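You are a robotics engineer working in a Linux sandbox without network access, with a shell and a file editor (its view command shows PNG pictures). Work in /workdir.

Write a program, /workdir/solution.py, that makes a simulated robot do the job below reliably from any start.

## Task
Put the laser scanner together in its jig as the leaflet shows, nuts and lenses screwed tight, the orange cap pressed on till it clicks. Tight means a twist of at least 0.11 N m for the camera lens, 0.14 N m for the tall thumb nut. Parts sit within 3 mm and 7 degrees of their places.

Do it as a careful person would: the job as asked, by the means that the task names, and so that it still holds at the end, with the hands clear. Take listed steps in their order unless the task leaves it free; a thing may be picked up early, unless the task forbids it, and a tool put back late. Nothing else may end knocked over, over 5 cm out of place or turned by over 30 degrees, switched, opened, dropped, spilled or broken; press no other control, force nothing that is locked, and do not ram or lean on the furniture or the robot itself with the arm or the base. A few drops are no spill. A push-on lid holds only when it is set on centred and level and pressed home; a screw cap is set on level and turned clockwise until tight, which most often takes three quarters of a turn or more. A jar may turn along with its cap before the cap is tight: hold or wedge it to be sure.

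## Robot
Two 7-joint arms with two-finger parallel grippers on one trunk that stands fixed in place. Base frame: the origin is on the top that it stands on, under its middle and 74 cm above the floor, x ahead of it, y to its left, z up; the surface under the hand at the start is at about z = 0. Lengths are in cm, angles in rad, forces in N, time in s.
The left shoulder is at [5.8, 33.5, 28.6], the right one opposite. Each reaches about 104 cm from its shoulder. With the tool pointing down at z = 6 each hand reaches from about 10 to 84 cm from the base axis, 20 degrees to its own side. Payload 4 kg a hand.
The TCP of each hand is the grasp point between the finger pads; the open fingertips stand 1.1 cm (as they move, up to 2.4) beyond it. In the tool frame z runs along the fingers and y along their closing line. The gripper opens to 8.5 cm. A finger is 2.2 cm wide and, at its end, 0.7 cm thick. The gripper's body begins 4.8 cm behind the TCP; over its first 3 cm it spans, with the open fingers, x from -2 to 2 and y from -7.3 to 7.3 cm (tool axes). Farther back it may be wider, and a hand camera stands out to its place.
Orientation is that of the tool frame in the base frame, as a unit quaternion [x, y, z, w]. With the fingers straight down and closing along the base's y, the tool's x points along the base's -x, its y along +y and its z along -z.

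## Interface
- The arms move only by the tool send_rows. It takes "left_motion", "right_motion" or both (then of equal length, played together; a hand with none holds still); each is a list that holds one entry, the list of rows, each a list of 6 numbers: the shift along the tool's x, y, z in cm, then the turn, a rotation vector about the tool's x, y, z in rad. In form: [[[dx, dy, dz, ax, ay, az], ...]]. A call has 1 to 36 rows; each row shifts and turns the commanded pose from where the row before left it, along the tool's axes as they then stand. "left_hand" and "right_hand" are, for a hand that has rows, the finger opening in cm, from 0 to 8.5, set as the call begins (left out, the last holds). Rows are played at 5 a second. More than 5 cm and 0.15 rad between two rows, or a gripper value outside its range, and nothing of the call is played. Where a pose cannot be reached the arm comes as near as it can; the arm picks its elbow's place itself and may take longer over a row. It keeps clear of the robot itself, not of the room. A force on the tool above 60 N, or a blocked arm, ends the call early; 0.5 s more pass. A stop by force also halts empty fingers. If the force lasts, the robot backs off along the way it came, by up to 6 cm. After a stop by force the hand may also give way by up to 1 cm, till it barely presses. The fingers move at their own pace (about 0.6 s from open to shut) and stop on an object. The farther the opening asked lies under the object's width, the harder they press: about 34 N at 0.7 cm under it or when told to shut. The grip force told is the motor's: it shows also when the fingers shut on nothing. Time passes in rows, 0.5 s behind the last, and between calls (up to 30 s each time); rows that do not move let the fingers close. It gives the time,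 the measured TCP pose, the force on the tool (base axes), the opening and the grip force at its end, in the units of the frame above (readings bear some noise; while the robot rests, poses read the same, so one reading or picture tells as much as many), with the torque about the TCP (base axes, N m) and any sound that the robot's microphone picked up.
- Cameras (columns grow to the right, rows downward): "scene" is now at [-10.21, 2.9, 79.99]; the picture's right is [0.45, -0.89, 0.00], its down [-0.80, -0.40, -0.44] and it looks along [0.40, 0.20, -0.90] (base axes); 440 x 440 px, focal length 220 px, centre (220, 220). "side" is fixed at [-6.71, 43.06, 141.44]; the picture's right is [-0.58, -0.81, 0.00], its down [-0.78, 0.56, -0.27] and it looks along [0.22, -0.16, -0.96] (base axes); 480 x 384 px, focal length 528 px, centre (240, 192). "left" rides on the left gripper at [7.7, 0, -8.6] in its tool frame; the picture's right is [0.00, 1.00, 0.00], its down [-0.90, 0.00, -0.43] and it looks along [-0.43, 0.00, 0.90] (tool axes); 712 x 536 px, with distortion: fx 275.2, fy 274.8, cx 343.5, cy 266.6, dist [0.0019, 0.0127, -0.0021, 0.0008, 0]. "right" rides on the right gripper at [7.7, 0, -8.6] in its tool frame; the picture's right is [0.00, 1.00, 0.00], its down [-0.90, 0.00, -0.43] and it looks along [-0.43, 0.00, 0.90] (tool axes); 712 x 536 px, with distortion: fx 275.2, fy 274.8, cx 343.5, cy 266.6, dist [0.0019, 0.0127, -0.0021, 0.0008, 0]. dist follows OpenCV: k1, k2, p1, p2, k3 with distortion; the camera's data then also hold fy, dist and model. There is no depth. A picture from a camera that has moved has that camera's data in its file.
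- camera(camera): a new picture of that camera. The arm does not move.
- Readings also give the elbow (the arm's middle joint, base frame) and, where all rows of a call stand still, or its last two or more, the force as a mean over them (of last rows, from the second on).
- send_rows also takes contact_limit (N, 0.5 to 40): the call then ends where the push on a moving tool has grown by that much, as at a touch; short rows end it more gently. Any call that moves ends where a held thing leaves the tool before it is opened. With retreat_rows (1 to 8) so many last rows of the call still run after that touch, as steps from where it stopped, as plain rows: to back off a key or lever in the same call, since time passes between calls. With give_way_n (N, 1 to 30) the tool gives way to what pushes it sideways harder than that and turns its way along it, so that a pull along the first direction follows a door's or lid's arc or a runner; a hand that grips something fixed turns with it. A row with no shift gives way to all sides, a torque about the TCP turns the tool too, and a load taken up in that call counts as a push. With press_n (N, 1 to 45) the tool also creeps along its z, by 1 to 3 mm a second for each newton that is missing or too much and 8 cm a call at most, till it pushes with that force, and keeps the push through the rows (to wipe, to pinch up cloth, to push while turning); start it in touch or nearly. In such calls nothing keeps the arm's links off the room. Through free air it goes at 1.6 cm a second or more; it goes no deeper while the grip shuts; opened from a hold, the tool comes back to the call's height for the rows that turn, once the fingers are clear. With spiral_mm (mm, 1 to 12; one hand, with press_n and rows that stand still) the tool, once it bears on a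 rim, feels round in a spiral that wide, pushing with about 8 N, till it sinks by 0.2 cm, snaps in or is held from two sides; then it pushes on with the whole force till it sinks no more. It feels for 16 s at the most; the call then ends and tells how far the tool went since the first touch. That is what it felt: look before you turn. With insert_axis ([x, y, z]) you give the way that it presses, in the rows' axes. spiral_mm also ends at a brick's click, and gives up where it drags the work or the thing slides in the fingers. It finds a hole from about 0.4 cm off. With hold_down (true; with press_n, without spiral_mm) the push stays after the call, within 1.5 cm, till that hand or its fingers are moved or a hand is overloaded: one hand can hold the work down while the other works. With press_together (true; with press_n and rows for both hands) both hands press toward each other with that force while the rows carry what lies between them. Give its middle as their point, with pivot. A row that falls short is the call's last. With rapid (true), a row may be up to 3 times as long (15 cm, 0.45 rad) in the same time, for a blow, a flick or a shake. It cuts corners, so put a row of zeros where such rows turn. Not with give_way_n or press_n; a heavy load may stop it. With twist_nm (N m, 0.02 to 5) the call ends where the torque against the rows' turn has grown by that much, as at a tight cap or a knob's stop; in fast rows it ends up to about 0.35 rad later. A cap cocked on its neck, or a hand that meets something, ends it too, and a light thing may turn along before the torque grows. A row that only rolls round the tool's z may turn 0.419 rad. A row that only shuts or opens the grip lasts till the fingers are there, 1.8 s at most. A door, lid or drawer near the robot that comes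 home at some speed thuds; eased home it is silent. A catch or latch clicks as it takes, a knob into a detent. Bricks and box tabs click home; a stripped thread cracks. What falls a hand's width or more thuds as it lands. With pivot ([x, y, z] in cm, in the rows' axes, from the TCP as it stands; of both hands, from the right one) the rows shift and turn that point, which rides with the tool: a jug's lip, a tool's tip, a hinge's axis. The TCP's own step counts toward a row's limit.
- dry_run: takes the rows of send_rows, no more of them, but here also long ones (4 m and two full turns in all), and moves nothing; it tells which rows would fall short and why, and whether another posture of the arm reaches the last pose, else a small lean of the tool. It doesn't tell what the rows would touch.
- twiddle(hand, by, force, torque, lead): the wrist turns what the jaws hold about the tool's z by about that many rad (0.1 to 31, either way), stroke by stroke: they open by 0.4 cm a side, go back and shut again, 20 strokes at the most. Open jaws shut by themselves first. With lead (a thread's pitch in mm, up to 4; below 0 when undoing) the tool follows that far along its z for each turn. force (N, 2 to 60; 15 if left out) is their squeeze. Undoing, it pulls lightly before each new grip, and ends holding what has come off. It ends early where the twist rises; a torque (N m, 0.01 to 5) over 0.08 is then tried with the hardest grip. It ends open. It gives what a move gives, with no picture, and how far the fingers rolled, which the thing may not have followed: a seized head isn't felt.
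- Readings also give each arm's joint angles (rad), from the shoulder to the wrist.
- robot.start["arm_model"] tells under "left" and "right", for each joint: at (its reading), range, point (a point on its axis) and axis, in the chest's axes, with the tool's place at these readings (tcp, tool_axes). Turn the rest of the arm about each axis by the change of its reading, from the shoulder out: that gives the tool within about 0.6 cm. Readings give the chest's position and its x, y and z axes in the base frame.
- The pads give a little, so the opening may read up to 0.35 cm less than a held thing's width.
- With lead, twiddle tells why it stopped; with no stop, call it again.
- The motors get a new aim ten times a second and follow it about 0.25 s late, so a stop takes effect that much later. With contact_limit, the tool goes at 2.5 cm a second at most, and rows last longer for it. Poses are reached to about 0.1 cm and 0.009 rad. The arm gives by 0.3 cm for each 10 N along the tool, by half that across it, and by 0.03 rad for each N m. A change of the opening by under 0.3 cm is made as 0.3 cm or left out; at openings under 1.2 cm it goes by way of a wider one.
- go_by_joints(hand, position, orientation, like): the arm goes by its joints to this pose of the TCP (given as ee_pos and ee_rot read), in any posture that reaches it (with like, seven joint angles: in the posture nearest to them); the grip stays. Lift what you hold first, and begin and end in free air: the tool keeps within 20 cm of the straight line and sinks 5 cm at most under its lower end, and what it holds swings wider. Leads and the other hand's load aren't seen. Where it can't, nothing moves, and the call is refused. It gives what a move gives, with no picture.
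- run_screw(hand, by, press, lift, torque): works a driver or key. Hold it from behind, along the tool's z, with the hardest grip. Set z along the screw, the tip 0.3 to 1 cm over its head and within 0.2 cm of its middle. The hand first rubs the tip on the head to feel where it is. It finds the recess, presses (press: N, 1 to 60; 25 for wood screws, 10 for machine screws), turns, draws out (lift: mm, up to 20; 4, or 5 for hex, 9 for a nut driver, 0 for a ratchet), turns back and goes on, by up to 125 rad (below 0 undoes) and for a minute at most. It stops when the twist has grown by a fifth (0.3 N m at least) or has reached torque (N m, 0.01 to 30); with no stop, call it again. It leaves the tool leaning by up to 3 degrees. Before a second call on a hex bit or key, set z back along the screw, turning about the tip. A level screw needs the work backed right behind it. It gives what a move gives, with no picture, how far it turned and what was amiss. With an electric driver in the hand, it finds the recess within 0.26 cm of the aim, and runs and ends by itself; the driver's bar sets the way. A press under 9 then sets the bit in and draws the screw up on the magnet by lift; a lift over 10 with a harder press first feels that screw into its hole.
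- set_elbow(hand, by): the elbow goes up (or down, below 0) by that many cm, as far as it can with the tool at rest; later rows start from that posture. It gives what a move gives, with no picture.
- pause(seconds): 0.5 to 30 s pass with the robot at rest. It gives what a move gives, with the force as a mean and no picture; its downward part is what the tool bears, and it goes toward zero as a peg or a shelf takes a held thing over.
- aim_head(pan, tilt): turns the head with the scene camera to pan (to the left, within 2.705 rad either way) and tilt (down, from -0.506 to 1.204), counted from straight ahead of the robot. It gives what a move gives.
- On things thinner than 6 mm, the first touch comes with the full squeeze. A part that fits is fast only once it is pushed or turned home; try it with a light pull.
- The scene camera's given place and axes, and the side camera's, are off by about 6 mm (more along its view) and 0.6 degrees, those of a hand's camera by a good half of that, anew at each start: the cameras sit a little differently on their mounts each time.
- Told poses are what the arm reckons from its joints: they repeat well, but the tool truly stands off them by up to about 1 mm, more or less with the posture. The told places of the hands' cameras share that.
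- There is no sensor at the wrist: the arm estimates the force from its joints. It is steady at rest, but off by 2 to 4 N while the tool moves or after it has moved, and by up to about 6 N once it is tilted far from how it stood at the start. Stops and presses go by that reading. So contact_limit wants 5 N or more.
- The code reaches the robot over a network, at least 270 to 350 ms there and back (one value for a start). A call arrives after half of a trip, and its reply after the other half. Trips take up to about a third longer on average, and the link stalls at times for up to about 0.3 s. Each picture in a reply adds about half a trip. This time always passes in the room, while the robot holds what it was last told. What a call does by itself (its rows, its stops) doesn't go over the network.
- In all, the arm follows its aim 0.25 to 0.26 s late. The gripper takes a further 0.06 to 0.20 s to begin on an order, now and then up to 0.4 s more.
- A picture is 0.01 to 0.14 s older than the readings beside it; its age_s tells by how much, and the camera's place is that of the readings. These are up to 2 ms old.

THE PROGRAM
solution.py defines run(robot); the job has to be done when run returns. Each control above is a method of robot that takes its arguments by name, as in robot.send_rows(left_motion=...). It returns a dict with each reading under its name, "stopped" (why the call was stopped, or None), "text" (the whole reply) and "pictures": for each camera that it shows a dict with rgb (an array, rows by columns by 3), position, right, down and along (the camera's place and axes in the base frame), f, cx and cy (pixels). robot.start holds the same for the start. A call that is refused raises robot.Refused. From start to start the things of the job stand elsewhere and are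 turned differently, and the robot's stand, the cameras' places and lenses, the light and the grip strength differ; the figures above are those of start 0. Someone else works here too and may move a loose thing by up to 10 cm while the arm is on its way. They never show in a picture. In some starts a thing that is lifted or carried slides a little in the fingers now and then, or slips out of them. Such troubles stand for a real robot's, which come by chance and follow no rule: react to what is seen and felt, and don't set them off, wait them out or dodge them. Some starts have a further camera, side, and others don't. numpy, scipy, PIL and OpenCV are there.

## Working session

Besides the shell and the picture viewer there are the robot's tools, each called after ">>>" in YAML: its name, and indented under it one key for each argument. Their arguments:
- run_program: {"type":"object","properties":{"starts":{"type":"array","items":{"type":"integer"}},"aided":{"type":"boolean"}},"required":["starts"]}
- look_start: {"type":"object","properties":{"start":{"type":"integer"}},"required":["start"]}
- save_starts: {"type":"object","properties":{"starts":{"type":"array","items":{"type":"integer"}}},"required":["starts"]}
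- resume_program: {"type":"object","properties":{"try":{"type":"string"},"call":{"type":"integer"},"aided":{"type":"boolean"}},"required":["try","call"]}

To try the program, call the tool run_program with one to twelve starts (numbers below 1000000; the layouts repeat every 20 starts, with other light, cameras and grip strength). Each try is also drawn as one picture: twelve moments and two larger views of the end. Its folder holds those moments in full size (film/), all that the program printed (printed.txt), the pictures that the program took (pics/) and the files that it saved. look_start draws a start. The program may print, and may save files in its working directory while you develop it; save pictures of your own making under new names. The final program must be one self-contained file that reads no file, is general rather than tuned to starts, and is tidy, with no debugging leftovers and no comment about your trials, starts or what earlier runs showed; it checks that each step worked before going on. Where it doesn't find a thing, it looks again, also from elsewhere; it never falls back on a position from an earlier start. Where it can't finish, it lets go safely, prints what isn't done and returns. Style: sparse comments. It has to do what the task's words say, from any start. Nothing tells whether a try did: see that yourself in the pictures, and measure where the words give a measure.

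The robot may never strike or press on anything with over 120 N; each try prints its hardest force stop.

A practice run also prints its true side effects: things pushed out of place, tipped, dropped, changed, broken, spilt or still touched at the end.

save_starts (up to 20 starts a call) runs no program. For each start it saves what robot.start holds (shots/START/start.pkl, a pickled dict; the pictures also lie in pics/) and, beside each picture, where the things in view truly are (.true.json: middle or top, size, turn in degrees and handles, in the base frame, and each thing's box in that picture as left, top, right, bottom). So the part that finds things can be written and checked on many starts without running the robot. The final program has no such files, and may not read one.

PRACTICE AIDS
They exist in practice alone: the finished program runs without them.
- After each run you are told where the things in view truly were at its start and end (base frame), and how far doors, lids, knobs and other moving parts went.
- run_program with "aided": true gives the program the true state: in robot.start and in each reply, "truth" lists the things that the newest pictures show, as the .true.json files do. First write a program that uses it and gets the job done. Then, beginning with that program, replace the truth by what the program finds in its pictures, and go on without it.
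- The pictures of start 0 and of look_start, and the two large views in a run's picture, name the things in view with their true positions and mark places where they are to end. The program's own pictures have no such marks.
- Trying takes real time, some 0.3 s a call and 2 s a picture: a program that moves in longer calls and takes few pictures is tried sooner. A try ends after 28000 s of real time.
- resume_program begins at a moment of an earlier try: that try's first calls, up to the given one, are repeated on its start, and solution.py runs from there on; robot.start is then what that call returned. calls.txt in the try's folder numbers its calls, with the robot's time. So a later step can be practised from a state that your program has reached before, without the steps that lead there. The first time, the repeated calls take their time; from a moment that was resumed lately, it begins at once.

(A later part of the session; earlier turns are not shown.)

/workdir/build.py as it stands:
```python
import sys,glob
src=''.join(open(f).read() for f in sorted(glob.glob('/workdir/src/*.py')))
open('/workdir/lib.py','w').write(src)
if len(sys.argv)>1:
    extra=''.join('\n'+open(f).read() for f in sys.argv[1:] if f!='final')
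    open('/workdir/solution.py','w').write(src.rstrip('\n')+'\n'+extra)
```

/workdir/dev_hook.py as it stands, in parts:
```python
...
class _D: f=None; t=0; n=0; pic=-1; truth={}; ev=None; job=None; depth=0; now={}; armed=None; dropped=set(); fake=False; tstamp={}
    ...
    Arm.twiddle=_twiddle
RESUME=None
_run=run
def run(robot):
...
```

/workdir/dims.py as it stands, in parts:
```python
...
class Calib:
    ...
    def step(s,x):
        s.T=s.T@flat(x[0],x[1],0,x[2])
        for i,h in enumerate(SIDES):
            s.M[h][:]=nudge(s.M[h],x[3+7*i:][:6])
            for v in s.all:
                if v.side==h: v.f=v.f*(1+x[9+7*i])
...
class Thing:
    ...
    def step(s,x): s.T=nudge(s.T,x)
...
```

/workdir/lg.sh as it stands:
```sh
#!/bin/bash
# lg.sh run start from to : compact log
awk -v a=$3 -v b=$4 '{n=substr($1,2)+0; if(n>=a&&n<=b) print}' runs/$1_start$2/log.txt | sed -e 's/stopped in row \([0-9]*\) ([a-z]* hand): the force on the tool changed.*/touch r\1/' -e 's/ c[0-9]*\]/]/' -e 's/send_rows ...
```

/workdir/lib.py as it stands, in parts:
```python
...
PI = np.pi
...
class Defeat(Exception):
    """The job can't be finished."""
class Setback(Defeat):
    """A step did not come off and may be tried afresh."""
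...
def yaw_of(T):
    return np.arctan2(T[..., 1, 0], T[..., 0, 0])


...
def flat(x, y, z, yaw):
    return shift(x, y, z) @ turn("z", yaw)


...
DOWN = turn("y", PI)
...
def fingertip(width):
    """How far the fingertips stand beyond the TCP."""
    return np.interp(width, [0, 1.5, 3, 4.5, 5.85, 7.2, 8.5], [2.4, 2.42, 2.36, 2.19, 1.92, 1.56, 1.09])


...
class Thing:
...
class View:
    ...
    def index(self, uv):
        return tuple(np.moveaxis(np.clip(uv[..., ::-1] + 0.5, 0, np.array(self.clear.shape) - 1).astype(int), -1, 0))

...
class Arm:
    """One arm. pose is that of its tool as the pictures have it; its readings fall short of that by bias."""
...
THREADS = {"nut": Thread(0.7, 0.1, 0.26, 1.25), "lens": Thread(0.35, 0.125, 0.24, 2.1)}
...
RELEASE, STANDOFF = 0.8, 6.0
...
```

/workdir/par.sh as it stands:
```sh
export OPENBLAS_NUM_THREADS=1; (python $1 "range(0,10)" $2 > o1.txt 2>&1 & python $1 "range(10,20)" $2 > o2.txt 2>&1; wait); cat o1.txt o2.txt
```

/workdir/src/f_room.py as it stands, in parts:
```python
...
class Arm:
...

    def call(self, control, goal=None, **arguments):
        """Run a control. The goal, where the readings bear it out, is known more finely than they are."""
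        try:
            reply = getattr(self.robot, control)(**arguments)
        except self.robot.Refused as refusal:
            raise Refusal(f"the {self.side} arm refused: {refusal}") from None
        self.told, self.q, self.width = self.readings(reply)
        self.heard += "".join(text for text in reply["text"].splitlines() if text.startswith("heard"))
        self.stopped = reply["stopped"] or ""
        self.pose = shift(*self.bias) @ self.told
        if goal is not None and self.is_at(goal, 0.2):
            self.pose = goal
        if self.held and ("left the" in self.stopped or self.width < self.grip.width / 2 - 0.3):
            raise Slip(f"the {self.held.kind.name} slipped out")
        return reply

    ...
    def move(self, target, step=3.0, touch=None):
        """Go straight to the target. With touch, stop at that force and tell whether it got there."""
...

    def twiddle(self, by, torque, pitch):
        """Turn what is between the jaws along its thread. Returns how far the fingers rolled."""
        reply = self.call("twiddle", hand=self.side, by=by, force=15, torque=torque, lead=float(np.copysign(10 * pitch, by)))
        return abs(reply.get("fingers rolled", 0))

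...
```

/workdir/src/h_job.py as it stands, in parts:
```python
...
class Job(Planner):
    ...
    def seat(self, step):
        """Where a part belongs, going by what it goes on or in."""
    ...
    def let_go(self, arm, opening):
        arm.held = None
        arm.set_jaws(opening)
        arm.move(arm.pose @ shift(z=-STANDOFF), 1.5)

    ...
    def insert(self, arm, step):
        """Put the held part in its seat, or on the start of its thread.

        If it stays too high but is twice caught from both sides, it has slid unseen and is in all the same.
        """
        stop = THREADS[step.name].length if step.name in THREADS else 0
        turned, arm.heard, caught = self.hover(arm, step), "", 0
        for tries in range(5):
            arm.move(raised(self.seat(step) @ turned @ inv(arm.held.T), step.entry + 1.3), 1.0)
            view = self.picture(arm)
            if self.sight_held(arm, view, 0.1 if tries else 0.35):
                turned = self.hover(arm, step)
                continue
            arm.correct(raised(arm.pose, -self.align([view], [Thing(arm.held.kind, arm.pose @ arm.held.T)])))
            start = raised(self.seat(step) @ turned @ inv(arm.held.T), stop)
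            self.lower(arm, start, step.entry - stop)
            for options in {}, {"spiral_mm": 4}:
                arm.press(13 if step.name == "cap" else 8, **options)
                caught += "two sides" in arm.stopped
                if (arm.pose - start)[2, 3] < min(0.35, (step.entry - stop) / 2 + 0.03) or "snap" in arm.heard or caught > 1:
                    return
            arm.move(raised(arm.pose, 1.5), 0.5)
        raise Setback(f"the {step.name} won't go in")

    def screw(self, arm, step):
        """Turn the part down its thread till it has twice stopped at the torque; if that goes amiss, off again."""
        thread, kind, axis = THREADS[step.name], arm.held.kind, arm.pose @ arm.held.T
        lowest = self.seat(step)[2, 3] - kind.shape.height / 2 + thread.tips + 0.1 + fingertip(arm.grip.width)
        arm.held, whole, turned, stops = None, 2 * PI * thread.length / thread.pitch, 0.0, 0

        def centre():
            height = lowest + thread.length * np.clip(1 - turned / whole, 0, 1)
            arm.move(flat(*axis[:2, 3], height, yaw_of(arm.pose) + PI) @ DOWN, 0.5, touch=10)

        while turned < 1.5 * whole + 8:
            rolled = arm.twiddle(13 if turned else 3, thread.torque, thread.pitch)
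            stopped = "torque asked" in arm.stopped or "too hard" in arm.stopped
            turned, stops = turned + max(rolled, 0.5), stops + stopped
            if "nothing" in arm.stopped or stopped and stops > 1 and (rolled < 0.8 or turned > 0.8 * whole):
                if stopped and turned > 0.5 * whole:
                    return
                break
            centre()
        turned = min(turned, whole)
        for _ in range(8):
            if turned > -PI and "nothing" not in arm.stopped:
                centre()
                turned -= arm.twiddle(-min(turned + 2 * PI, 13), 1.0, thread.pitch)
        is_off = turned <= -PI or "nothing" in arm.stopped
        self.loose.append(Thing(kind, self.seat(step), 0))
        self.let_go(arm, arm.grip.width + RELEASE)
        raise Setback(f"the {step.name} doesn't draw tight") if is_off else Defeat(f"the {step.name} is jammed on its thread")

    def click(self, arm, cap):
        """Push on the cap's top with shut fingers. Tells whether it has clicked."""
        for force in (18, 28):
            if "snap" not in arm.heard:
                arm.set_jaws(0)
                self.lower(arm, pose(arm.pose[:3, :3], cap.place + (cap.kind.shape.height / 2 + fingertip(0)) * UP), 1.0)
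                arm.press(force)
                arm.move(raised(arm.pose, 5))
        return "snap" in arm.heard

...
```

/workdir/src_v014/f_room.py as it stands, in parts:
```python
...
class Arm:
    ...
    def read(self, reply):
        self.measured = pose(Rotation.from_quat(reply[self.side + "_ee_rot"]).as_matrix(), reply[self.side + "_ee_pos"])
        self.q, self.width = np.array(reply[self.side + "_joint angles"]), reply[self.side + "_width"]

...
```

```bash
cd /workdir; cp -r src src_v021; python - <<'E'
p='src/h_job.py'; s=open(p).read()
old=s[s.index('    def screw(self'):s.index('    def click(self')]
new='''    def screw(self, arm, step):
        """Turn the part down its thread till it has twice stopped at the torque; if that goes amiss, off again.

        Fingers that roll on past the thread's end are slipping. Less torque is asked then, though more than is due.
        """
        thread, kind, axis = THREADS[step.name], arm.held.kind, arm.pose @ arm.held.T
        lowest = self.seat(step)[2, 3] - kind.shape.height / 2 + thread.tips + 0.1 + fingertip(arm.grip.width)
        arm.held, whole, turned, stops = None, 2 * PI * thread.length / thread.pitch, 0.0, 0

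        def centre():
            height = lowest + thread.length * np.clip(1 - turned / whole, 0, 1)
            arm.move(flat(*axis[:2, 3], height, yaw_of(arm.pose) + PI) @ DOWN, 0.5, touch=10)

        while turned < whole + 55:
            torque = thread.torque * np.interp(turned - whole, [0, 20], [1, 0.7])
            rolled = arm.twiddle(13 if turned else 3, 15, torque, thread.pitch)
            stopped = arm.tells("torque asked", "too hard")
            turned, stops = turned + max(rolled, 0.5), stops + stopped
            if arm.tells("nothing") or stopped and stops > 1 and (rolled < 0.8 or turned > 0.8 * whole):
                if stopped and turned > 0.5 * whole:
                    return
                break
            centre()
        turned = min(turned, whole)
        for _ in range(10):
            if not arm.tells("nothing", "come off"):
                centre()
                turned -= arm.twiddle(-13, 60, 1.0, thread.pitch)
        is_off = arm.tells("nothing", "come off")
        self.loose.append(Thing(kind, self.seat(step), 0))
        self.let_go(arm, arm.grip.width + RELEASE)
        raise Setback(f"the {step.name} doesn't draw tight") if is_off else Defeat(f"the {step.name} is jammed on its thread")

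'''
s=s.replace(old,new).replace('caught += "two sides" in arm.stopped','caught += arm.tells("two sides")')
open(p,'w').write(s)
p='src/f_room.py'; s=open(p).read()
s=s.replace('''    def twiddle(self, by, torque, pitch):
        """Turn what is between the jaws along its thread. Returns how far the fingers rolled."""
        reply = self.call("twiddle", hand=self.side, by=by, force=15, torque=torque, lead=float(np.copysign(10 * pitch, by)))
''','''    def twiddle(self, by, force, torque, pitch):
        """Turn what is between the jaws along its thread. Returns how far the fingers rolled."""
        lead = float(np.copysign(10 * pitch, by))
        reply = self.call("twiddle", hand=self.side, by=by, force=force, torque=float(torque), lead=lead)
''')
s=s.replace('''    def call(self, control, goal=None''','''    def tells(self, *reasons):
        return any(reason in self.stopped for reason in reasons)

    def call(self, control, goal=None''')
s=s.replace('("left the" in self.stopped or','(self.tells("left the") or')
open(p,'w').write(s)
E
grep -n "twiddle" mock.py; ./sb.sh 021 134; ./sb.sh 021 128; ./sb.sh 021 132
```

```text
35:    def twiddle(s,hand,by,**k):
[94 t238] CHAOS drop card early [27.96 25.23 7.14]
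[96 t241] the card slipped out @ carry, insert, hover, travel, fly, _swing, _drop]
[119 t296] the fingers missed the card @ carry, pick]
[141 t343] the card slipped out @ carry, set_down, travel, fly, _swing, swing, call]
[168 t404] the fingers missed the card @ carry, pick]
[187 t437] REFUSED go_by_joints it found no way there; nothing moved
[216 t494] the fingers missed the card @ carry, pick]
[269 t610] CHAOS drop battery way [31.02 35.56 9.42]
[271 t614] the battery slipped out @ carry, insert, hover, travel, fly, _swing, _drop]
[318 t719] REFUSED go_by_joints it found no way there; nothing moved
[323 t726] REFUSED go_by_joints it found no way there; nothing moved
[413 t898] CHAOS drop camera early [41.78 -31.24 8.76]
[415 t901] the camera slipped out @ carry, insert, hover, travel, fly, _swing, _drop]
[442 t977] the camera slipped out @ carry, set_down, travel, fly, move, rows, call]
[495 t1098] CHAOS drop camera lift [33.44 -20.41 4.64]
[497 t1102] the camera slipped out @ carry, _arm_chaos, _drop]
[550 t1217] CHAOS drop cover way [36.77 35.34 8.96]
[552 t1220] the cover slipped out @ carry, insert, hover, travel, fly, _swing, _drop]
[653 t1436] CHAOS drop nut early [45.67 1.11 4.97]
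[655 t1440] the nut slipped out @ carry, insert, hover, travel, fly, _swing, _drop]
[740 t1946] CHAOS drop ring lift [36.38 -29.78 2.99]
[742 t1949] the ring slipped out @ carry, _arm_chaos, _drop]
[828 t2104] CHAOS drop cap early [31.9 -21.02 6.24]
[830 t2107] the cap slipped out @ carry, insert, hover, travel, fly, _swing, _drop]
[91 t247] CHAOS drop card early [27.28 49.16 8.9 ]
[93 t251] the card slipped out @ carry, insert, hover, travel, fly, _swing, _drop]
[147 t362] CHAOS drop battery early [30.77 48.86 9.57]
[149 t365] the battery slipped out @ carry, insert, hover, travel, fly, _swing, _drop]
[401 t902] CHAOS drop nut way [28.96 17.74 10.18]
[403 t906] the nut slipped out @ carry, insert, hover, travel, fly, _swing, _drop]
[447 t1030] the nut doesnt draw tight @ carry, screw]
[486 t1284] survey
[515 t1355] survey
[551 t1447] CHAOS drop nut early [29.78 21.24 10.98]
[553 t1451] the nut slipped out @ carry, insert, hover, travel, fly, _swing, _drop]
[567 t1477] survey
[679 t1926] something is in the way of the ring @ carry, pick]
[695 t1949] CHAOS drop ring early [36.42 3.79 4.78]
[697 t1952] the ring slipped out @ carry, insert, hover, travel, fly, _swing, _drop]
[61 t190] CHAOS drop shell way [35.08 31.2 11.65]
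[63 t193] the shell slipped out @ carry, insert, hover, travel, fly, _swing, _drop]
[116 t297] CHAOS drop card way [28.66 34.95 9.55]
[118 t300] the card slipped out @ carry, insert, hover, travel, fly, _swing, _drop]
[168 t413] REFUSED go_by_joints it found no way there; nothing moved
[386 t844] CHAOS drop camera hover [23.54 22.84 7.95]
[388 t848] the camera slipped out @ carry, insert, _hovered, _drop]
[523 t1152] CHAOS drop nut hover [32.05 28.73 10.65]
[525 t1156] the nut slipped out @ carry, insert, _hovered, _drop]
[618 t1706] CHAOS drop ring way [36.86 18.34 7.74]
[620 t1710] the ring slipped out @ carry, insert, hover, travel, fly, _swing, _drop]
[713 t1891] CHAOS drop cap way [24.81 8.64 9.04]
[715 t1894] the cap slipped out @ carry, insert, hover, travel, fly, _swing, _drop]
[767 t2014] CHAOS drop lens way [40.08 25.3 10.56]
[769 t2018] the lens slipped out @ carry, insert, hover, travel, fly, _swing, _drop]
[833 t2217] the lens doesnt draw tight @ carry, screw]
[912 t2475] the fingers missed the lens @ carry, pick]
```

```bash
cd /workdir; ./lg.sh 021 134 105 240 170 | grep -v "contact_limit: 20\|right_hand: 8.5\|left_hand: 8.5"
```

```text
[109 t268] find [card] pics [32, 33, 34]
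[109 t268] 0.78 card [29.64 24.69 0.93] tilt 90 | true tilt 90 err [0.04 0.09 -0.07] dyaw 0.3
[109 t268] plan right w7.6 play 1.4 cost 13.3 lean 52 hold [-0.38 0. 2.31] seat
[109 t268] pick
[112 t281] fit pick 0.79 pics [35] moved [-0.06 0.02 -0.01] 1.3deg card [29.58 24.72 0.92] tilt 89 | true tilt 90 err [-0.02 0.12 -0.08] dyaw 0.6
[114 t286] . right {contact_limit: 8} p [30.98 24.2 2.69] F [-0.6 1.5 2.3] w 8.51 g 0.1 
[115 t288] . right {press_n: 8, insert_axis: [-0.7801422006168184, 0.00445035625141851, 0.625586397826858]} p [31.03 24.32 2.28] F [-1.1 2.2 7.1] w 8.57 g 0.8 
[116 t291] . right {press_n: 8, insert_axis: [-0.7823821401970539, -0.007060340819907321, 0.6227586517168466], right_hand: 0.0} p [31.28 24.34 3.15] F [2. 4.1 8. ] w 0.0 
[119 t296] !!! SETBACK Setback the fingers missed the card @ [assemble, advance, carry, pick]
[119 t296] === attempt card 1
[119 t296] plan right w7.6 play 1.4 cost 13.3 lean 52 hold [-0.38 0. 2.31] seat
[126 t309] find [card] pics [36, 37, 38]
[126 t309] 0.79 card [28.16 28.99 0.92] tilt 90 | true tilt 90 err [0.06 0.09 -0.08] dyaw -0.3
[126 t309] plan left w7.6 play 1.4 cost 10.2 lean 38 hold [0.24 -0. 2.04] table [41.31 62.89 2.3 ] lean 52
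[126 t309] pick
[133 t328] fit pick 0.71 pics [39] moved [-0.1 -0.01 -0. ] 1.4deg card [28.06 28.98 0.92] tilt 91 | true tilt 90 err [-0.04 0.08 -0.08] dyaw 0.0
[135 t332] . left {contact_limit: 8} p [29.12 29. 2.72] F [-0.7 0. -0.3] w 8.51 g 0.1 
[136 t334] . left {press_n: 8, insert_axis: [0.6278755749399807, -0.0032206284630397633, 0.7783070666170852]} p [29.2 29. 2.3] F [-0.4 -0.6 8.3] w 8.57 g 0.3 
[137 t337] . left {press_n: 8, insert_axis: [0.6250484652988461, -0.0011471786201080018, 0.7805851010676355], left_hand: 0.0} p [29.38 29.03 2.66] F [0.6 -1.3 8.1] w 7.56
[139 t340] set_down
[141 t343] . go_by_joints left {} p [29.64 29.71 17.57] F [-1. -0.5 -0.5] w 0.92 g 2.9 STOP stopped (left hand): the held thing left the tool; the commanded pose is now t
[141 t343] !!! SETBACK Slip the card slipped out @ [assemble, advance, carry, set_down, travel, fly, _swing, swing, call]
[141 t343] === attempt card 1
[148 t353] find [card] pics [40, 41, 42]
[148 t353] 0.23 card [18.19 25.82 0.38] tilt 75 | true tilt 90 err [0.49 0.62 0.18] dyaw 0.1
[148 t353] plan None
[154 t367] find [card] pics [43, 44, 45]
[154 t367] 0.60 card [17.81 25.45 0.16] tilt 90 | true tilt 90 err [0.11 0.25 -0.04] dyaw -0.1
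[154 t367] plan right w2.5 play 1.4 cost 11.0 lean 15 hold [-0. -0. 2.68] table [44.37 2.89 2.75] lean 15
[154 t367] pick
[157 t380] . right {right_hand: 3.9} p [13.88 -68.03 21.97] F [1.2 -0.2 -0.2] w 3.96 g 0.0 
[161 t389] fit pick 0.83 pics [46] moved [-0.1 -0.15 -0.01] 0.2deg card [17.7 25.3 0.15] tilt 90 | true tilt 90 err [0. 0.1 -0.05] dyaw 0.0
[163 t394] . right {contact_limit: 8} p [18.25 24.92 2.62] F [0.6 0.1 0.4] w 3.96 g 0.0 
[164 t396] . right {press_n: 8, insert_axis: [-0.2619233862506981, 0.0010180892504311416, 0.965088132363695]} p [18.35 25.07 2.45] F [1.9 0.1 7.8] w 3.92 g 0.3 
[165 t399] . right {press_n: 8, insert_axis: [-0.2583750731802511, 0.0007805893449554374, 0.9660443634944382], right_hand: 0.0} p [18.37 25.09 2.61] F [-0.1 -0.6 7.5] w 0
[166 t401] . right {right_hand: 3.9} p [18.38 25.07 2.6 ] F [0. 0.6 0.3] w 3.89 g 0.1 
[168 t404] !!! SETBACK Setback the fingers missed the card @ [assemble, advance, carry, pick]
[168 t404] === attempt card 1
[168 t404] plan right w2.5 play 1.4 cost 10.6 lean 15 hold [-0. -0. 2.68] table [37.39 -1.39 2.75] lean 15
[175 t414] find [card] pics [47, 48, 49]
[175 t414] 0.65 card [15.58 29.9 0.16] tilt 90 | true tilt 90 err [-0.02 0.1 -0.04] dyaw -0.5
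[175 t414] plan right w2.5 play 1.4 cost 11.8 lean 30 hold [-0.56 0. 2.68] table [36.09 -1.55 2.76] lean 30
[175 t414] pick
[176 t417] . right {right_hand: 3.9} p [20. 30.37 14.82] F [1.3 0.9 1.4] w 3.92 g 0.1 
[178 t420] fit pick 0.78 pics [50] moved [-0.03 0. -0.01] 0.2deg card [15.55 29.9 0.15] tilt 90 | true tilt 90 err [-0.05 0.1 -0.05] dyaw -0.3
[180 t425] . right {contact_limit: 8} p [16.28 29.4 2.76] F [-0.2 1. 1.1] w 3.92 g 0.0 
[181 t428] . right {press_n: 8, insert_axis: [-0.5011123475331976, 0.002408509546449295, 0.865378884784886]} p [16.31 29.43 2.5 ] F [0.7 -0.2 8.4] w 3.92 g 0.5 
[182 t430] . right {press_n: 8, insert_axis: [-0.4984751627177034, 0.0011069708134033296, 0.8669032741714484], right_hand: 0.0} p [16.41 29.51 2.64] F [2.2 1.1 8.3] w 2.4
[184 t433] set_down
[187 t437] REFUSED go_by_joints it found no way there; nothing moved
[192 t447] . right {contact_limit: 10} p [36.06 -1.6 4.26] F [-1.6 0. -1.6] w 2.48 g 36.9 
[193 t450] . right {contact_limit: 5} p [35.99 -1.63 2.62] F [1.1 -2. -1.2] w 2.48 g 36.6 STOP touch r13
[193 t450] lower stopped -0.15 above
[194 t452] . right {right_hand: 3.9} p [35.99 -1.63 2.62] F [0.9 -1.9 -1.6] w 3.89 g 0.1 
[195 t454] === attempt card 1
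[195 t454] plan right w7.6 play 1.4 cost 14.8 lean 45 hold [-0.31 0. 2.12] seat
[204 t469] find [card] pics [51, 52, 53]
[204 t469] 0.82 card [36.86 -1.28 0.16] tilt 90 | true tilt 90 err [-0.04 0.02 -0.04] dyaw -0.1
[204 t469] plan right w7.6 play 1.4 cost 14.3 lean 53 hold [-0.38 0. 2.31] seat
[204 t469] pick
[209 t479] fit pick 0.87 pics [54] moved [0. 0.05 -0.02] 0.5deg card [36.86 -1.23 0.14] tilt 89 | true tilt 90 err [-0.04 0.07 -0.06] dyaw -0.2
[211 t484] . right {contact_limit: 8} p [37.22 -2.81 1.91] F [0.2 -0.5 0.5] w 8.51 g 0.1 
[212 t486] . right {press_n: 8, insert_axis: [-0.7879076050373325, -0.0010540942928822133, 0.6157925745001784]} p [37.29 -2.8 1.54] F [0.1 -1. 7.2] w 8.51 g 0.4 
[213 t489] . right {press_n: 8, insert_axis: [-0.7888136739549336, 0.0009744813938086239, 0.614631628024244], right_hand: 0.0} p [37.16 -2.84 2.35] F [-2.6 -1.8 6.8] w 0.
[216 t494] !!! SETBACK Setback the fingers missed the card @ [assemble, advance, carry, pick]
[216 t494] === attempt card 1
[216 t494] plan right w7.6 play 1.4 cost 14.3 lean 53 hold [-0.38 0. 2.31] seat
[224 t506] find [card] pics [55, 56, 57]
[224 t506] 0.82 card [35.44 -0.18 0.16] tilt 90 | true tilt 90 err [0.04 0.02 -0.04] dyaw -0.3
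[224 t506] plan left w7.6 play 1.4 cost 13.8 lean 45 hold [-0.31 0. 2.12] seat
[224 t506] pick
[229 t526] fit pick 0.76 pics [58] moved [0.02 0.06 -0.05] 1.4deg card [35.46 -0.12 0.11] tilt 89 | true tilt 90 err [0.06 0.08 -0.09] dyaw -0.5
[231 t531] . left {contact_limit: 8} p [35.56 -1.42 1.84] F [-1.1 -2.2 -0.1] w 8.48 g 0.0 
[232 t533] . left {press_n: 8, insert_axis: [-0.6901940016113393, -0.0017113004022620397, 0.7236223542640587]} p [35.59 -1.45 1.54] F [-2.3 -0.1 7. ] w 8.57 g 2.0 
[233 t536] . left {press_n: 8, insert_axis: [-0.6882656586026208, 0.0022715434197725926, 0.7254551835081149], left_hand: 0.0} p [35.68 -1.68 1.85] F [0.3 -2.6 8. ] w 7.56
[235 t538] insert
[240 t554] held moved [0.01 0.07 0.16] [0. 2. -0.] card [31.5 9.3 5.25] tilt 2 | true tilt 2 err [0. 0.2 -0.05] dyaw -0.3
[240 t554] align dz 0.06 moved [-0. -0.03] jig [31.12 10.93 1.2 ] tilt 0 | true tilt 0 err [0.02 0.13 -0. ] dyaw -0.6
```

```bash
cd /workdir; ./lg.sh 021 128 478 585 170 | grep -v "contact_limit: 20\|right_hand: 8.5\|left_hand: 8.5\|twiddle" | head -70
```

```text
[479 t1156] . left {contact_limit: 10} p [28.49 22.93 9.29] F [1.1 0.4 -1.1] w 3.27 g 0.1 
[481 t1216] . left {contact_limit: 10} p [28.48 22.87 9. ] F [1. 0.3 -1.5] w 3.24 g 0.0 
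[483 t1269] . left {contact_limit: 10} p [28.45 22.86 8.91] F [-0.6 -0.1 -1.5] w 3.32 g 0.0 
[485 t1282] . left {left_hand: 3.0} p [28.48 22.84 8.9 ] F [0.2 0.7 -0.7] w 2.92 g 0.0 
[486 t1284] === attempt nut 8
[486 t1284] survey
[509 t1336] find [ring, ring, cap] pics 9
[509 t1336] 0.92 ring [36.56 3.1 1.21] tilt 0 | true tilt 0 err [0.06 -0.1 -0.09]
[509 t1336] 0.89 ring [39.66 -6.11 1.21] tilt 0 | true tilt 0 err [0.06 -0.11 -0.09]
[509 t1336] 0.79 cap [22.51 8.62 0.97] tilt 24 | true tilt 26 err [0.01 -0.08 -0.13]
[509 t1336] find [nut, lens, lens] pics 9
[509 t1336] 0.68 lens [32.87 -7.49 2.4 ] tilt 0 | true tilt 0 err [0.07 -0.09 -0.1 ]
[509 t1336] 0.51 lens [30.05 -18.68 1.4 ] tilt 90 | true tilt 90 err [0.05 0.02 -0. ]
[509 t1336] find [nut] pics 9
[515 t1355] align dz -0.03 moved [0.04 0.02] jig [29.47 25.77 1.18] tilt 0 | true tilt 0 err [-0.03 -0.03 -0.02] dyaw 0.8
[515 t1355] fit sight 0.08 pics [131, 132, 133] moved [0.02 -0. -0.01] 0.5deg nut [30.49 28.65 6.24] tilt 0 | true tilt 0 err [1.99 5.75 0.04]
[515 t1355] fit sight 0.09 pics [131, 132, 133] moved [-0.02 -0. 0.11] 1.5deg nut [30.45 28.65 6.71] tilt 1 | true tilt 0 err [1.95 5.75 0.51]
[515 t1355] fit sight 0.10 pics [131, 132, 133] moved [-0.03 -0.04 0.02] 1.1deg nut [30.44 28.61 6.97] tilt 1 | true tilt 0 err [1.94 5.71 0.77]
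[515 t1355] find [nut] pics [131, 132, 133]
[515 t1355] sight 0.10 nut [30.44 28.61 6.97] tilt 1 | true tilt 0 err [1.94 5.71 0.77]
[515 t1355] survey
[536 t1409] find [ring, ring, cap] pics 9
[536 t1409] 0.87 ring [39.69 -6.09 1.21] tilt 0 | true tilt 0 err [0.09 -0.09 -0.09]
[536 t1409] 0.84 ring [36.57 3.13 1.21] tilt 0 | true tilt 0 err [0.07 -0.07 -0.09]
[536 t1409] 0.74 cap [22.52 8.62 1.02] tilt 24 | true tilt 26 err [0.02 -0.08 -0.08]
[536 t1409] find [nut, lens, lens] pics 9
[536 t1409] 0.72 lens [32.87 -7.49 2.4 ] tilt 0 | true tilt 0 err [0.07 -0.09 -0.1 ]
[536 t1409] 0.62 lens [30.07 -18.64 1.4 ] tilt 90 | true tilt 90 err [0.07 0.06 -0. ]
[536 t1409] find [nut] pics 9
[542 t1429] align dz -0.08 moved [-0.08 -0.04] jig [29.39 25.73 1.18] tilt 0 | true tilt 0 err [-0.11 -0.07 -0.02] dyaw 0.9
[542 t1429] fit sight 0.05 pics [143, 144, 145] moved [-0.06 -0.02 0.05] 1.4deg nut [30.4 28.63 6.3 ] tilt 1 | true tilt 0 err [1.9 5.73 0.1 ]
[542 t1429] fit sight 0.05 pics [143, 144, 145] moved [-0.02 -0.01 0.04] 0.5deg nut [30.45 28.64 6.64] tilt 1 | true tilt 0 err [1.95 5.74 0.44]
[542 t1429] fit sight 0.04 pics [143, 144, 145] moved [0.04 0. -0.02] 1.2deg nut [30.51 28.65 6.93] tilt 1 | true tilt 0 err [2.01 5.75 0.73]
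[542 t1429] find [nut] pics [143, 144, 145]
[542 t1429] 0.43 nut [28.9 17.91 6.25] tilt 0 | true tilt 0 err [0. -0.19 0.05]
[542 t1429] fit sight 0.43 pics [143, 144, 145] moved [-0.03 -0.01 -0.04] 1.3deg nut [28.87 17.9 6.21] tilt 1 | true tilt 0 err [-0.03 -0.2 0.01]
[542 t1429] sight 0.43 nut [28.87 17.9 6.21] tilt 1 | true tilt 0 err [-0.03 -0.2 0.01]
[542 t1429] plan left w2.2 play 1.4 cost 2.1 lean 1 hold [0. -0. 2.62] seat
[542 t1429] pick
[543 t1435] . left {left_hand: 3.6} p [36.02 24.74 10.49] F [-1.3 -0.3 -0.1] w 3.65 g 0.2 
[545 t1437] fit pick 0.81 pics [146] moved [0.05 0.03 0. ] 0.3deg nut [28.92 17.93 6.21] tilt 2 | true tilt 0 err [0.02 -0.17 0.01]
[547 t1442] . left {contact_limit: 8} p [28.91 18.06 8.89] F [-0.5 0.2 0.4] w 3.65 g 0.0 
[548 t1443] . left {left_hand: 0.0} p [28.92 18.06 8.9 ] F [-0.7 0.1 0.5] w 2.19 g 43.0 
[549 t1445] insert
[551 t1447] CHAOS drop nut early [29.78 21.24 10.98]
[552 t1449] . left {left_hand: 3.2} p [29.76 21.32 13.64] F [-0.7 -0.8 -0.5] w 3.16 g 0.1 
[553 t1451] . pause right {seconds: 1} p [13.98 -67.87 21.96] F [-1. -0.7 -1.4] w 8.53 g 0.0 
[553 t1451] !!! SETBACK Slip the nut slipped out @ [assemble, advance, carry, insert, hover, travel, fly, _swing, _drop]
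[553 t1451] === attempt nut 8
[561 t1468] find [nut] pics [147, 148, 149]
[567 t1477] align dz -0.04 moved [0. 0.03] jig [29.39 25.76 1.18] tilt 0 | true tilt 0 err [-0.11 -0.04 -0.02] dyaw 0.7
[567 t1477] fit sight 0.08 pics [150, 151, 152] moved [0.06 -0. -0.04] 0.9deg nut [30.46 28.64 6.21] tilt 1 | true tilt 0 err [1.96 5.74 0.01]
[567 t1477] fit sight 0.08 pics [150, 151, 152] moved [0.08 0.04 -0.04] 2.2deg nut [30.48 28.68 6.56] tilt 2 | true tilt 0 err [1.98 5.78 0.36]
[567 t1477] fit sight 0.05 pics [150, 151, 152] moved [0.02 -0.02 0.03] 0.9deg nut [30.42 28.62 6.98] tilt 1 | true tilt 0 err [1.92 5.72 0.78]
[567 t1477] find [nut] pics [150, 151, 152]
[567 t1477] sight 0.08 nut [30.46 28.64 6.21] tilt 1 | true tilt 0 err [1.96 5.74 0.01]
[567 t1477] survey
```

```bash
cd /workdir; python - <<'E'
s=open('dev_hook.py').read()
s=s.replace("RESUME=None\n","""if 1040<=_START<=1044:
    _tw2=Arm.twiddle
    def _twiddle2(a,by,*x):
        if by<0: _D.fake=True
        if not _D.fake and a.grip.kind.name==('lens' if _START%2 else 'nut') and by>3:
            if _START>=1043: _tw2(a,0.7,*x); a.stopped='fake torque asked'; return 0.7
            if not _D.tstamp.get('tight'):
                r=_tw2(a,by,*x)
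                _D.tstamp['tight']=bool(a.stopped)
            a.stopped=''; return 13
        return _tw2(a,by,*x)
    Arm.twiddle=_twiddle2
RESUME=None
""")
open('dev_hook.py','w').write(s)
E
python build.py dev_hook.py; sed -n 30,45p mock.py; bash par.sh mock.py; tail -n 11 o1.txt o2.txt | cut -c1-150
```

```text
        return s.reply()
    def go_by_joints(s,hand,position,orientation,like):
        s.t+=0.7+3*np.abs(np.array(like)-s.q[hand]).max()
        s.T[hand]=pose(Rotation.from_quat(orientation).as_matrix(),position); s.q[hand]=follow(hand,np.array(like),[s.T[hand]])[-1]
        return s.reply()
    def twiddle(s,hand,by,**k):
        s.t+=4*by; s.turned=getattr(s,'turned',0)+by
        return s.reply(**{'fingers rolled':by if s.turned<30 else 0,'stopped':None if s.turned<30 else 'torque asked'})
class FakeJudge:
    def __init__(s,kind,*a,**k): s.kind=kind
    def fit(s,T,*a): return Thing(s.kind,T,1)
    def score(s,T,*a): return np.ones(len(T))
class Dry(Job):
    def picture(s,arm,masked=True): s.robot.pics+=1; s.robot.t+=0.6; return None
    def align(s,*a): return 0
    def inspect(s,views,place,radius,names):
layout 0
  sweep 9 t69 park [14. 68. 22.] [ 14. -68.  22.]
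  laser    tilt 90 at [30.75 12.44  0.9 ] left w1.8 play 1.4 cost 3.8 lean 0 -> table [ 25.37 -26.12   2.7 ] lean 0 tilt 90 t258 cpu5
  laser    tilt 90 at [ 25.57 -25.95   0.9 ] left w1.8 play 1.4 cost 3.8 lean 38 -> table [ 24.94 -24.38   2.77] lean 52 tilt 0 t295 cpu6
  camera   tilt 90 at [ 31.9  -17.58   1.5 ] right w3.0 play 1.4 cost 2.6 lean 45 -> table [ 35.16 -22.77   3.06] lean 45 tilt 0 t412 cpu9
  end t1855 calls 392 pics 118 cpu 15
layout 1
  sweep 9 t72 park [14. 68. 22.] [ 14. -68.  22.]
  battery  tilt 90 at [11.63 56.96  0.5 ] left w7.0 play 1.4 cost 4.5 lean 30 -> table [25.44 75.39  2.21] lean 60 tilt 0 t211 cpu3
  end t1844 calls 375 pics 110 cpu 11
layout 2
  sweep 9 t68 park [14. 68. 22.] [ 14. -68.  22.]
  battery  tilt 90 at [16.13 49.05  0.5 ] left w7.0 play 1.4 cost 10.1 lean 45 -> table [27.05 70.12  2.21] lean 45 tilt 0 t233 cpu3
  laser    tilt 90 at [16.27 -8.38  0.9 ] left w1.22 play 1.4 cost 3.8 lean 0 -> table [ 26.2  -24.95   2.7 ] lean 0 tilt 90 t345 cpu5
  laser    tilt 90 at [ 26.26 -26.79   0.9 ] left w1.8 play 1.4 cost 3.8 lean 45 -> table [ 23.24 -24.82   3.01] lean 45 tilt 0 t383 cpu7
  end t1884 calls 398 pics 118 cpu 13
layout 3
  sweep 9 t68 park [14. 56. 22.] [ 14. -68.  22.]
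  lens     tilt 90 at [ 21.35 -37.29   1.4 ] right w2.8 play 1.4 cost 4.5 lean 47 -> table [43.06  4.99  3.09] lean 45 tilt 0 t1517 cpu10
  end t1823 calls 378 pics 110 cpu 10
layout 4
  sweep 9 t66 park [14. 68. 22.] [ 14. -68.  22.]
  cap      tilt 86 at [45.92 -9.71  1.05] left w2.1 play 1.4 cost 4.8 lean 4 -> table [ 36.   -25.31   3.  ] lean 8 tilt 90 t1128 cpu9
  cap      tilt 90 at [ 35.17 -25.31   1.05] right w2.1 play 1.4 cost 4.5 lean 30 -> table [19.1  22.62  2.34] lean 60 tilt 0 t1178 cpu10
  lens     tilt 180 at [ 28.05 -23.18   1.66] right w2.8 play 1.4 cost 4.5 lean 37 -> table [ 26.73 -27.57   2.63] lean 52 tilt 90 t1544 cpu11
  lens     tilt 90 at [ 26.22 -26.5    1.4 ] right w2.8 play 1.4 cost 2.9 lean 37 -> table [ 26.51 -24.59   3.21] lean 52 tilt 0 t1585 cpu12
  end t1916 calls 419 pics 122 cpu 12
layout 5
  sweep 9 t69 park [14. 68. 22.] [ 14. -68.  22.]
  lens     tilt 90 at [ 45.46 -23.41   1.4 ] right w2.8 play 1.4 cost 2.9 lean 38 -> table [22.27 26.52  3.21] lean 52 tilt 0 t1470 cpu10
  end t1774 calls 361 pics 110 cpu 10
layout 6
  sweep 9 t70 park [14. 56. 22.] [ 14. -68.  22.]
  battery  tilt 91 at [20.21 44.99  0.53] left w7.0 play 1.4 cost 7.7 lean 29 -> table [46.76 59.51  2.21] lean 60 tilt 0 t225 cpu3
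  nut      tilt 85 at [ 27.34 -40.87   1.08] left w2.2 play 1.4 cost 3.8 lean 55 -> table [37.   17.44  3.  ] lean 30 tilt 0 t865 cpu8
  lens     tilt 90 at [ 18.91 -10.99   1.4 ] left w2.8 play 1.4 cost 4.4 lean 30 -> table [ 43.46 -48.06   2.94] lean 60 tilt 0 t1588 cpu11
  end t1899 calls 405 pics 118 cpu 12
layout 7
  sweep 9 t69 park [14. 68. 22.] [ 14. -68.  22.]
  card     tilt 0 at [16.35 43.66  2.03] left w7.6 play 1.4 cost 5.4 lean 30 -> seat t152 cpu2
  end t1762 calls 354 pics 106 cpu 10
layout 8
  sweep 9 t67 park [14. 68. 22.] [ 14. -68.  22.]
  camera   tilt 87 at [53.12 -0.26  1.56] left w3.0 play 1.4 cost 4.0 lean 18 -> table [ 38.11 -21.29   3.06] lean 15 tilt 90 t320 cpu5
  camera   tilt 90 at [ 37.83 -22.5    1.5 ] right w3.0 play 1.4 cost 2.6 lean 45 -> table [ 38.3  -19.05   3.06] lean 45 tilt 0 t374 cpu6
  lens     tilt 86 at [ 29.96 -18.69   1.39] right w2.8 play 1.4 cost 3.0 lean 41 -> table [ 32.48 -23.17   3.4 ] lean 45 tilt 0 t1551 cpu12
  end t1866 calls 394 pics 118 cpu 12
layout 9
  sweep 9 t71 park [14. 68. 22.] [ 14. -68.  22.]
  nut      tilt 179 at [ 41.73 -18.29   1.17] right w2.2 play 1.4 cost 7.1 lean 29 -> table [ 47.71 -31.11   2.3 ] lean 60 tilt 90 t512 cpu7
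  nut      tilt 90 at [ 48.76 -29.96   1.08] right w2.2 play 1.4 cost 3.4 lean 30 -> table [ 46.75 -24.86   2.76] lean 60 tilt 0 t562 cpu8
  lens     tilt 180 at [ 28.79 -18.83   1.66] right w2.8 play 1.4 cost 4.5 lean 38 -> table [ 31.35 -22.     2.63] lean 52 tilt 90 t1568 cpu11
  lens     tilt 90 at [ 30.44 -21.24   1.4 ] right w2.8 play 1.4 cost 3.1 lean 45 -> table [ 27.98 -22.28   3.4 ] lean 45 tilt 0 t1613 cpu12
  end t1932 calls 416 pics 122 cpu 12
layout 10
  sweep 9 t74 park [14. 52. 22.] [ 14. -68.  22.]
  battery  tilt 90 at [16.13 34.89  0.5 ] left w7.0 play 1.4 cost 8.2 lean 30 -> table [44.67 -5.29  2.21] lean 60 tilt 0 t233 cpu4
  battery  tilt 0 at [46.33 -5.22  1.25] right w7.0 play 1.4 cost 5.1 lean 15 -> seat t296 cpu5
  laser    tilt 91 at [ 16.22 -18.41   0.9 ] left w1.8 play 1.4 cost 4.7 lean 31 -> table [38.85 -7.3   2.68] lean 60 tilt 0 t373 cpu7
  camera   tilt 89 at [ 14.78 -26.45   1.53] left w3.0 play 1.4 cost 3.5 lean 23 -> table [28.95 -4.76  3.  ] lean 22 tilt 90 t478 cpu11
  camera   tilt 90 at [28.13 -3.57  1.5 ] right w3.0 play 1.4 cost 2.8 lean 30 -> table [39.33 -4.13  2.61] lean 60 tilt 0 t532 cpu12
  lens     tilt 89 at [ 47.61 -27.22   1.4 ] right w2.8 play 1.4 cost 3.9 lean 9 -> table [36.53 -7.41  2.88] lean 8 tilt 90 t1748 cpu18
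  lens     tilt 90 at [36.34 -7.52  1.4 ] right w2.8 play 1.4 cost 3.9 lean 30 -> table [42.9  -5.56  2.94] lean 60 tilt 0 t1779 cpu19
  end t2104 calls 471 pics 130 cpu 20
layout 11
  sweep 9 t70 park [14. 56. 22.] [ 14. -68.  22.]
  battery  tilt 0 at [18.4  40.7   2.03] right w7.0 play 1.4 cost 5.7 lean 15 -> seat t241 cpu3
  laser    tilt 89 at [ 24.58 -12.73   0.92] right w1.8 play 1.4 cost 3.6 lean 29 -> table [ 43.11 -54.16   2.68] lean 60 tilt 0 t309 cpu4
  cap      tilt 180 at [ 28.42 -41.9    0.71] right w2.1 play 1.4 cost 6.4 lean 37 -> table [ 39.52 -51.11   2.48] lean 52 tilt 90 t1251 cpu11
  cap      tilt 90 at [ 40.13 -53.02   1.05] right w2.1 play 1.4 cost 4.5 lean 30 -> table [ 41.65 -50.97   2.34] lean 60 tilt 0 t1299 cpu12
  end t1934 calls 414 pics 118 cpu 13
layout 12
  sweep 9 t72 park [14. 68. 22.] [ 14. -68.  22.]
  shell    tilt 26 at [44.65 59.45  3.5 ] left w5.8 play 1.4 cost 5.2 lean 27 -> seat t92 cpu1
  battery  tilt 90 at [17.22 64.18  0.5 ] left w7.0 play 1.4 cost 4.4 lean 38 -> table [24.96 76.57  2.19] lean 52 tilt 0 t217 cpu3
  laser    tilt 90 at [21.15 12.14  0.9 ] right w1.8 play 1.4 cost 3.8 lean 30 -> table [ 30.04 -25.18   2.68] lean 60 tilt 0 t336 cpu4
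  nut      tilt 86 at [41.22 14.45  1.08] left w2.2 play 1.4 cost 3.6 lean 11 -> table [39.2  18.67  2.86] lean 8 tilt 90 t608 cpu9
  nut      tilt 90 at [39.08 18.99  1.08] left w2.2 play 1.4 cost 3.6 lean 38 -> table [ 35.6  -19.74   2.68] lean 52 tilt 0 t651 cpu10
  lens     tilt 90 at [ 13.88 -10.99   1.4 ] left w2.8 play 1.4 cost 5.3 lean 33 -> table [ 36.25 -19.19   3.2 ] lean 60 tilt 0 t1725 cpu14
  end t2044 calls 449 pics 126 cpu 14
layout 13
  sweep 9 t70 park [14. 56. 22.] [ 14. -68.  22.]
  card     tilt 0 at [15.28 29.    2.03] right w7.6 play 1.4 cost 5.7 lean 23 -> seat t147 cpu2
  nut      tilt 180 at [  8.44 -12.24   1.16] left w2.2 play 1.4 cost 7.6 lean 30 -> table [ 31.98 -49.71   2.3 ] lean 60 tilt 90 t777 cpu9
  nut      tilt 90 at [ 32.1  -51.27   1.08] right w2.2 play 1.4 cost 3.3 lean 38 -> table [32.3  14.73  2.68] lean 52 tilt 0 t853 cpu10
  end t1844 calls 389 pics 114 cpu 13
layout 14
  sweep 9 t75 park [14. 56. 22.] [ 14. -68.  22.]
  nut      tilt 176 at [47.19 -4.2   1.22] left w2.2 play 1.4 cost 7.7 lean 48 -> table [41.76  0.8   2.62] lean 45 tilt 90 t789 cpu7
  nut      tilt 90 at [41.05 -0.46  1.04] left w2.2 play 1.4 cost 3.5 lean 37 -> table [39.96 -1.84  2.68] lean 52 tilt 0 t838 cpu7
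  lens     tilt 90 at [ 51.06 -27.53   1.4 ] right w2.8 play 1.4 cost 3.3 lean 0 -> table [36.63 -1.73  2.77] lean 0 tilt 90 t1568 cpu11
  lens     tilt 90 at [36.3  -1.98  1.4 ] right w2.8 play 1.4 cost 2.9 lean 30 -> table [38.54 -1.23  2.94] lean 60 tilt 0 t1616 cpu12
  end t1918 calls 414 pics 122 cpu 12
layout 15
  sweep 9 t68 park [14. 64. 22.] [ 14. -68.  22.]
  laser    tilt 90 at [ 52.38 -16.25   0.9 ] left w1.8 play 1.4 cost 4.2 lean 8 -> table [43.5   9.23  3.03] lean 8 tilt 90 t252 cpu4
  laser    tilt 90 at [44.21  8.04  0.9 ] left w1.8 play 1.4 cost 4.2 lean 30 -> table [44.28  6.6   2.68] lean 60 tilt 0 t288 cpu5
  nut      tilt 78 at [ 53.59 -19.68   1.  ] right w2.2 play 1.4 cost 3.6 lean 18 -> table [40.76  6.04  2.69] lean 60 tilt 0 t830 cpu9
  end t1866 calls 397 pics 118 cpu 12
layout 16
  sweep 9 t70 park [14. 60. 22.] [ 14. -68.  22.]
  battery  tilt 90 at [15.16 45.98  0.5 ] left w7.0 play 1.4 cost 5.4 lean 22 -> table [34.94 62.88  2.35] lean 22 tilt 90 t235 cpu3
  battery  tilt 90 at [35.08 62.89  0.5 ] left w7.0 play 1.4 cost 4.5 lean 37 -> table [38.14 58.37  2.19] lean 52 tilt 0 t265 cpu4
  cap      tilt 87 at [16.9  -8.92  1.08] left w2.1 play 1.4 cost 4.9 lean 18 -> table [24.4   3.17  2.92] lean 15 tilt 90 t1220 cpu11
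  cap      tilt 90 at [24.44  3.1   1.05] right w2.1 play 1.4 cost 4.7 lean 30 -> table [20.91  5.9   2.34] lean 60 tilt 0 t1272 cpu11
  end t1889 calls 409 pics 122 cpu 12
layout 17
  sweep 9 t69 park [14. 56. 22.] [ 14. -68.  22.]
  lens     tilt 89 at [ 53.72 -21.7    1.38] left w2.8 play 1.4 cost 3.7 lean 16 -> table [39.13 -1.24  2.97] lean 15 tilt 90 t1473 cpu10
  lens     tilt 90 at [39.14 -1.25  1.4 ] left w2.8 play 1.4 cost 3.6 lean 30 -> table [43.95  1.37  2.94] lean 60 tilt 0 t1508 cpu10
  end t1816 calls 377 pics 114 cpu 11
layout 18
  sweep 9 t71 park [14. 56. 22.] [ 14. -68.  22.]
  end t1731 calls 345 pics 106 cpu 9
layout 19
  sweep 9 t68 park [14. 56. 22.] [ 14. -68.  22.]
  nut      tilt 92 at [ 17.77 -21.44   1.13] left w2.2 play 1.4 cost 3.6 lean 47 -> table [25.52 13.29  2.89] lean 45 tilt 0 t782 cpu7
  end t1770 calls 360 pics 110 cpu 10
==> o1.txt <==
  camera   tilt 87 at [53.12 -0.26  1.56] left w3.0 play 1.4 cost 4.0 lean 18 -> table [ 38.11 -21.29   3.06] lean 15 tilt 90 t320 cpu5
  camera   tilt 90 at [ 37.83 -22.5    1.5 ] right w3.0 play 1.4 cost 2.6 lean 45 -> table [ 38.3  -19.05   3.06] lean 45 tilt 0 t374 cpu6
  lens     tilt 86 at [ 29.96 -18.69   1.39] right w2.8 play 1.4 cost 3.0 lean 41 -> table [ 32.48 -23.17   3.4 ] lean 45 tilt 0 t1551 cpu12
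  end t1866 calls 394 pics 118 cpu 12
layout 9
  sweep 9 t71 park [14. 68. 22.] [ 14. -68.  22.]
  nut      tilt 179 at [ 41.73 -18.29   1.17] right w2.2 play 1.4 cost 7.1 lean 29 -> table [ 47.71 -31.11   2.3 ] lean 60 tilt 90 t512 cpu7
  nut      tilt 90 at [ 48.76 -29.96   1.08] right w2.2 play 1.4 cost 3.4 lean 30 -> table [ 46.75 -24.86   2.76] lean 60 tilt 0 t562 cpu8
  lens     tilt 180 at [ 28.79 -18.83   1.66] right w2.8 play 1.4 cost 4.5 lean 38 -> table [ 31.35 -22.     2.63] lean 52 tilt 90 t1568 cpu11
  lens     tilt 90 at [ 30.44 -21.24   1.4 ] right w2.8 play 1.4 cost 3.1 lean 45 -> table [ 27.98 -22.28   3.4 ] lean 45 tilt 0 t1613 cpu12
  end t1932 calls 416 pics 122 cpu 12

==> o2.txt <==
  sweep 9 t69 park [14. 56. 22.] [ 14. -68.  22.]
  lens     tilt 89 at [ 53.72 -21.7    1.38] left w2.8 play 1.4 cost 3.7 lean 16 -> table [39.13 -1.24  2.97] lean 15 tilt 90 t1473 cpu10
  lens     tilt 90 at [39.14 -1.25  1.4 ] left w2.8 play 1.4 cost 3.6 lean 30 -> table [43.95  1.37  2.94] lean 60 tilt 0 t1508 cpu10
  end t1816 calls 377 pics 114 cpu 11
layout 18
  sweep 9 t71 park [14. 56. 22.] [ 14. -68.  22.]
  end t1731 calls 345 pics 106 cpu 9
layout 19
  sweep 9 t68 park [14. 56. 22.] [ 14. -68.  22.]
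  nut      tilt 92 at [ 17.77 -21.44   1.13] left w2.2 play 1.4 cost 3.6 lean 47 -> table [25.52 13.29  2.89] lean 45 tilt 0 t782 cpu7
  end t1770 calls 360 pics 110 cpu 10
```

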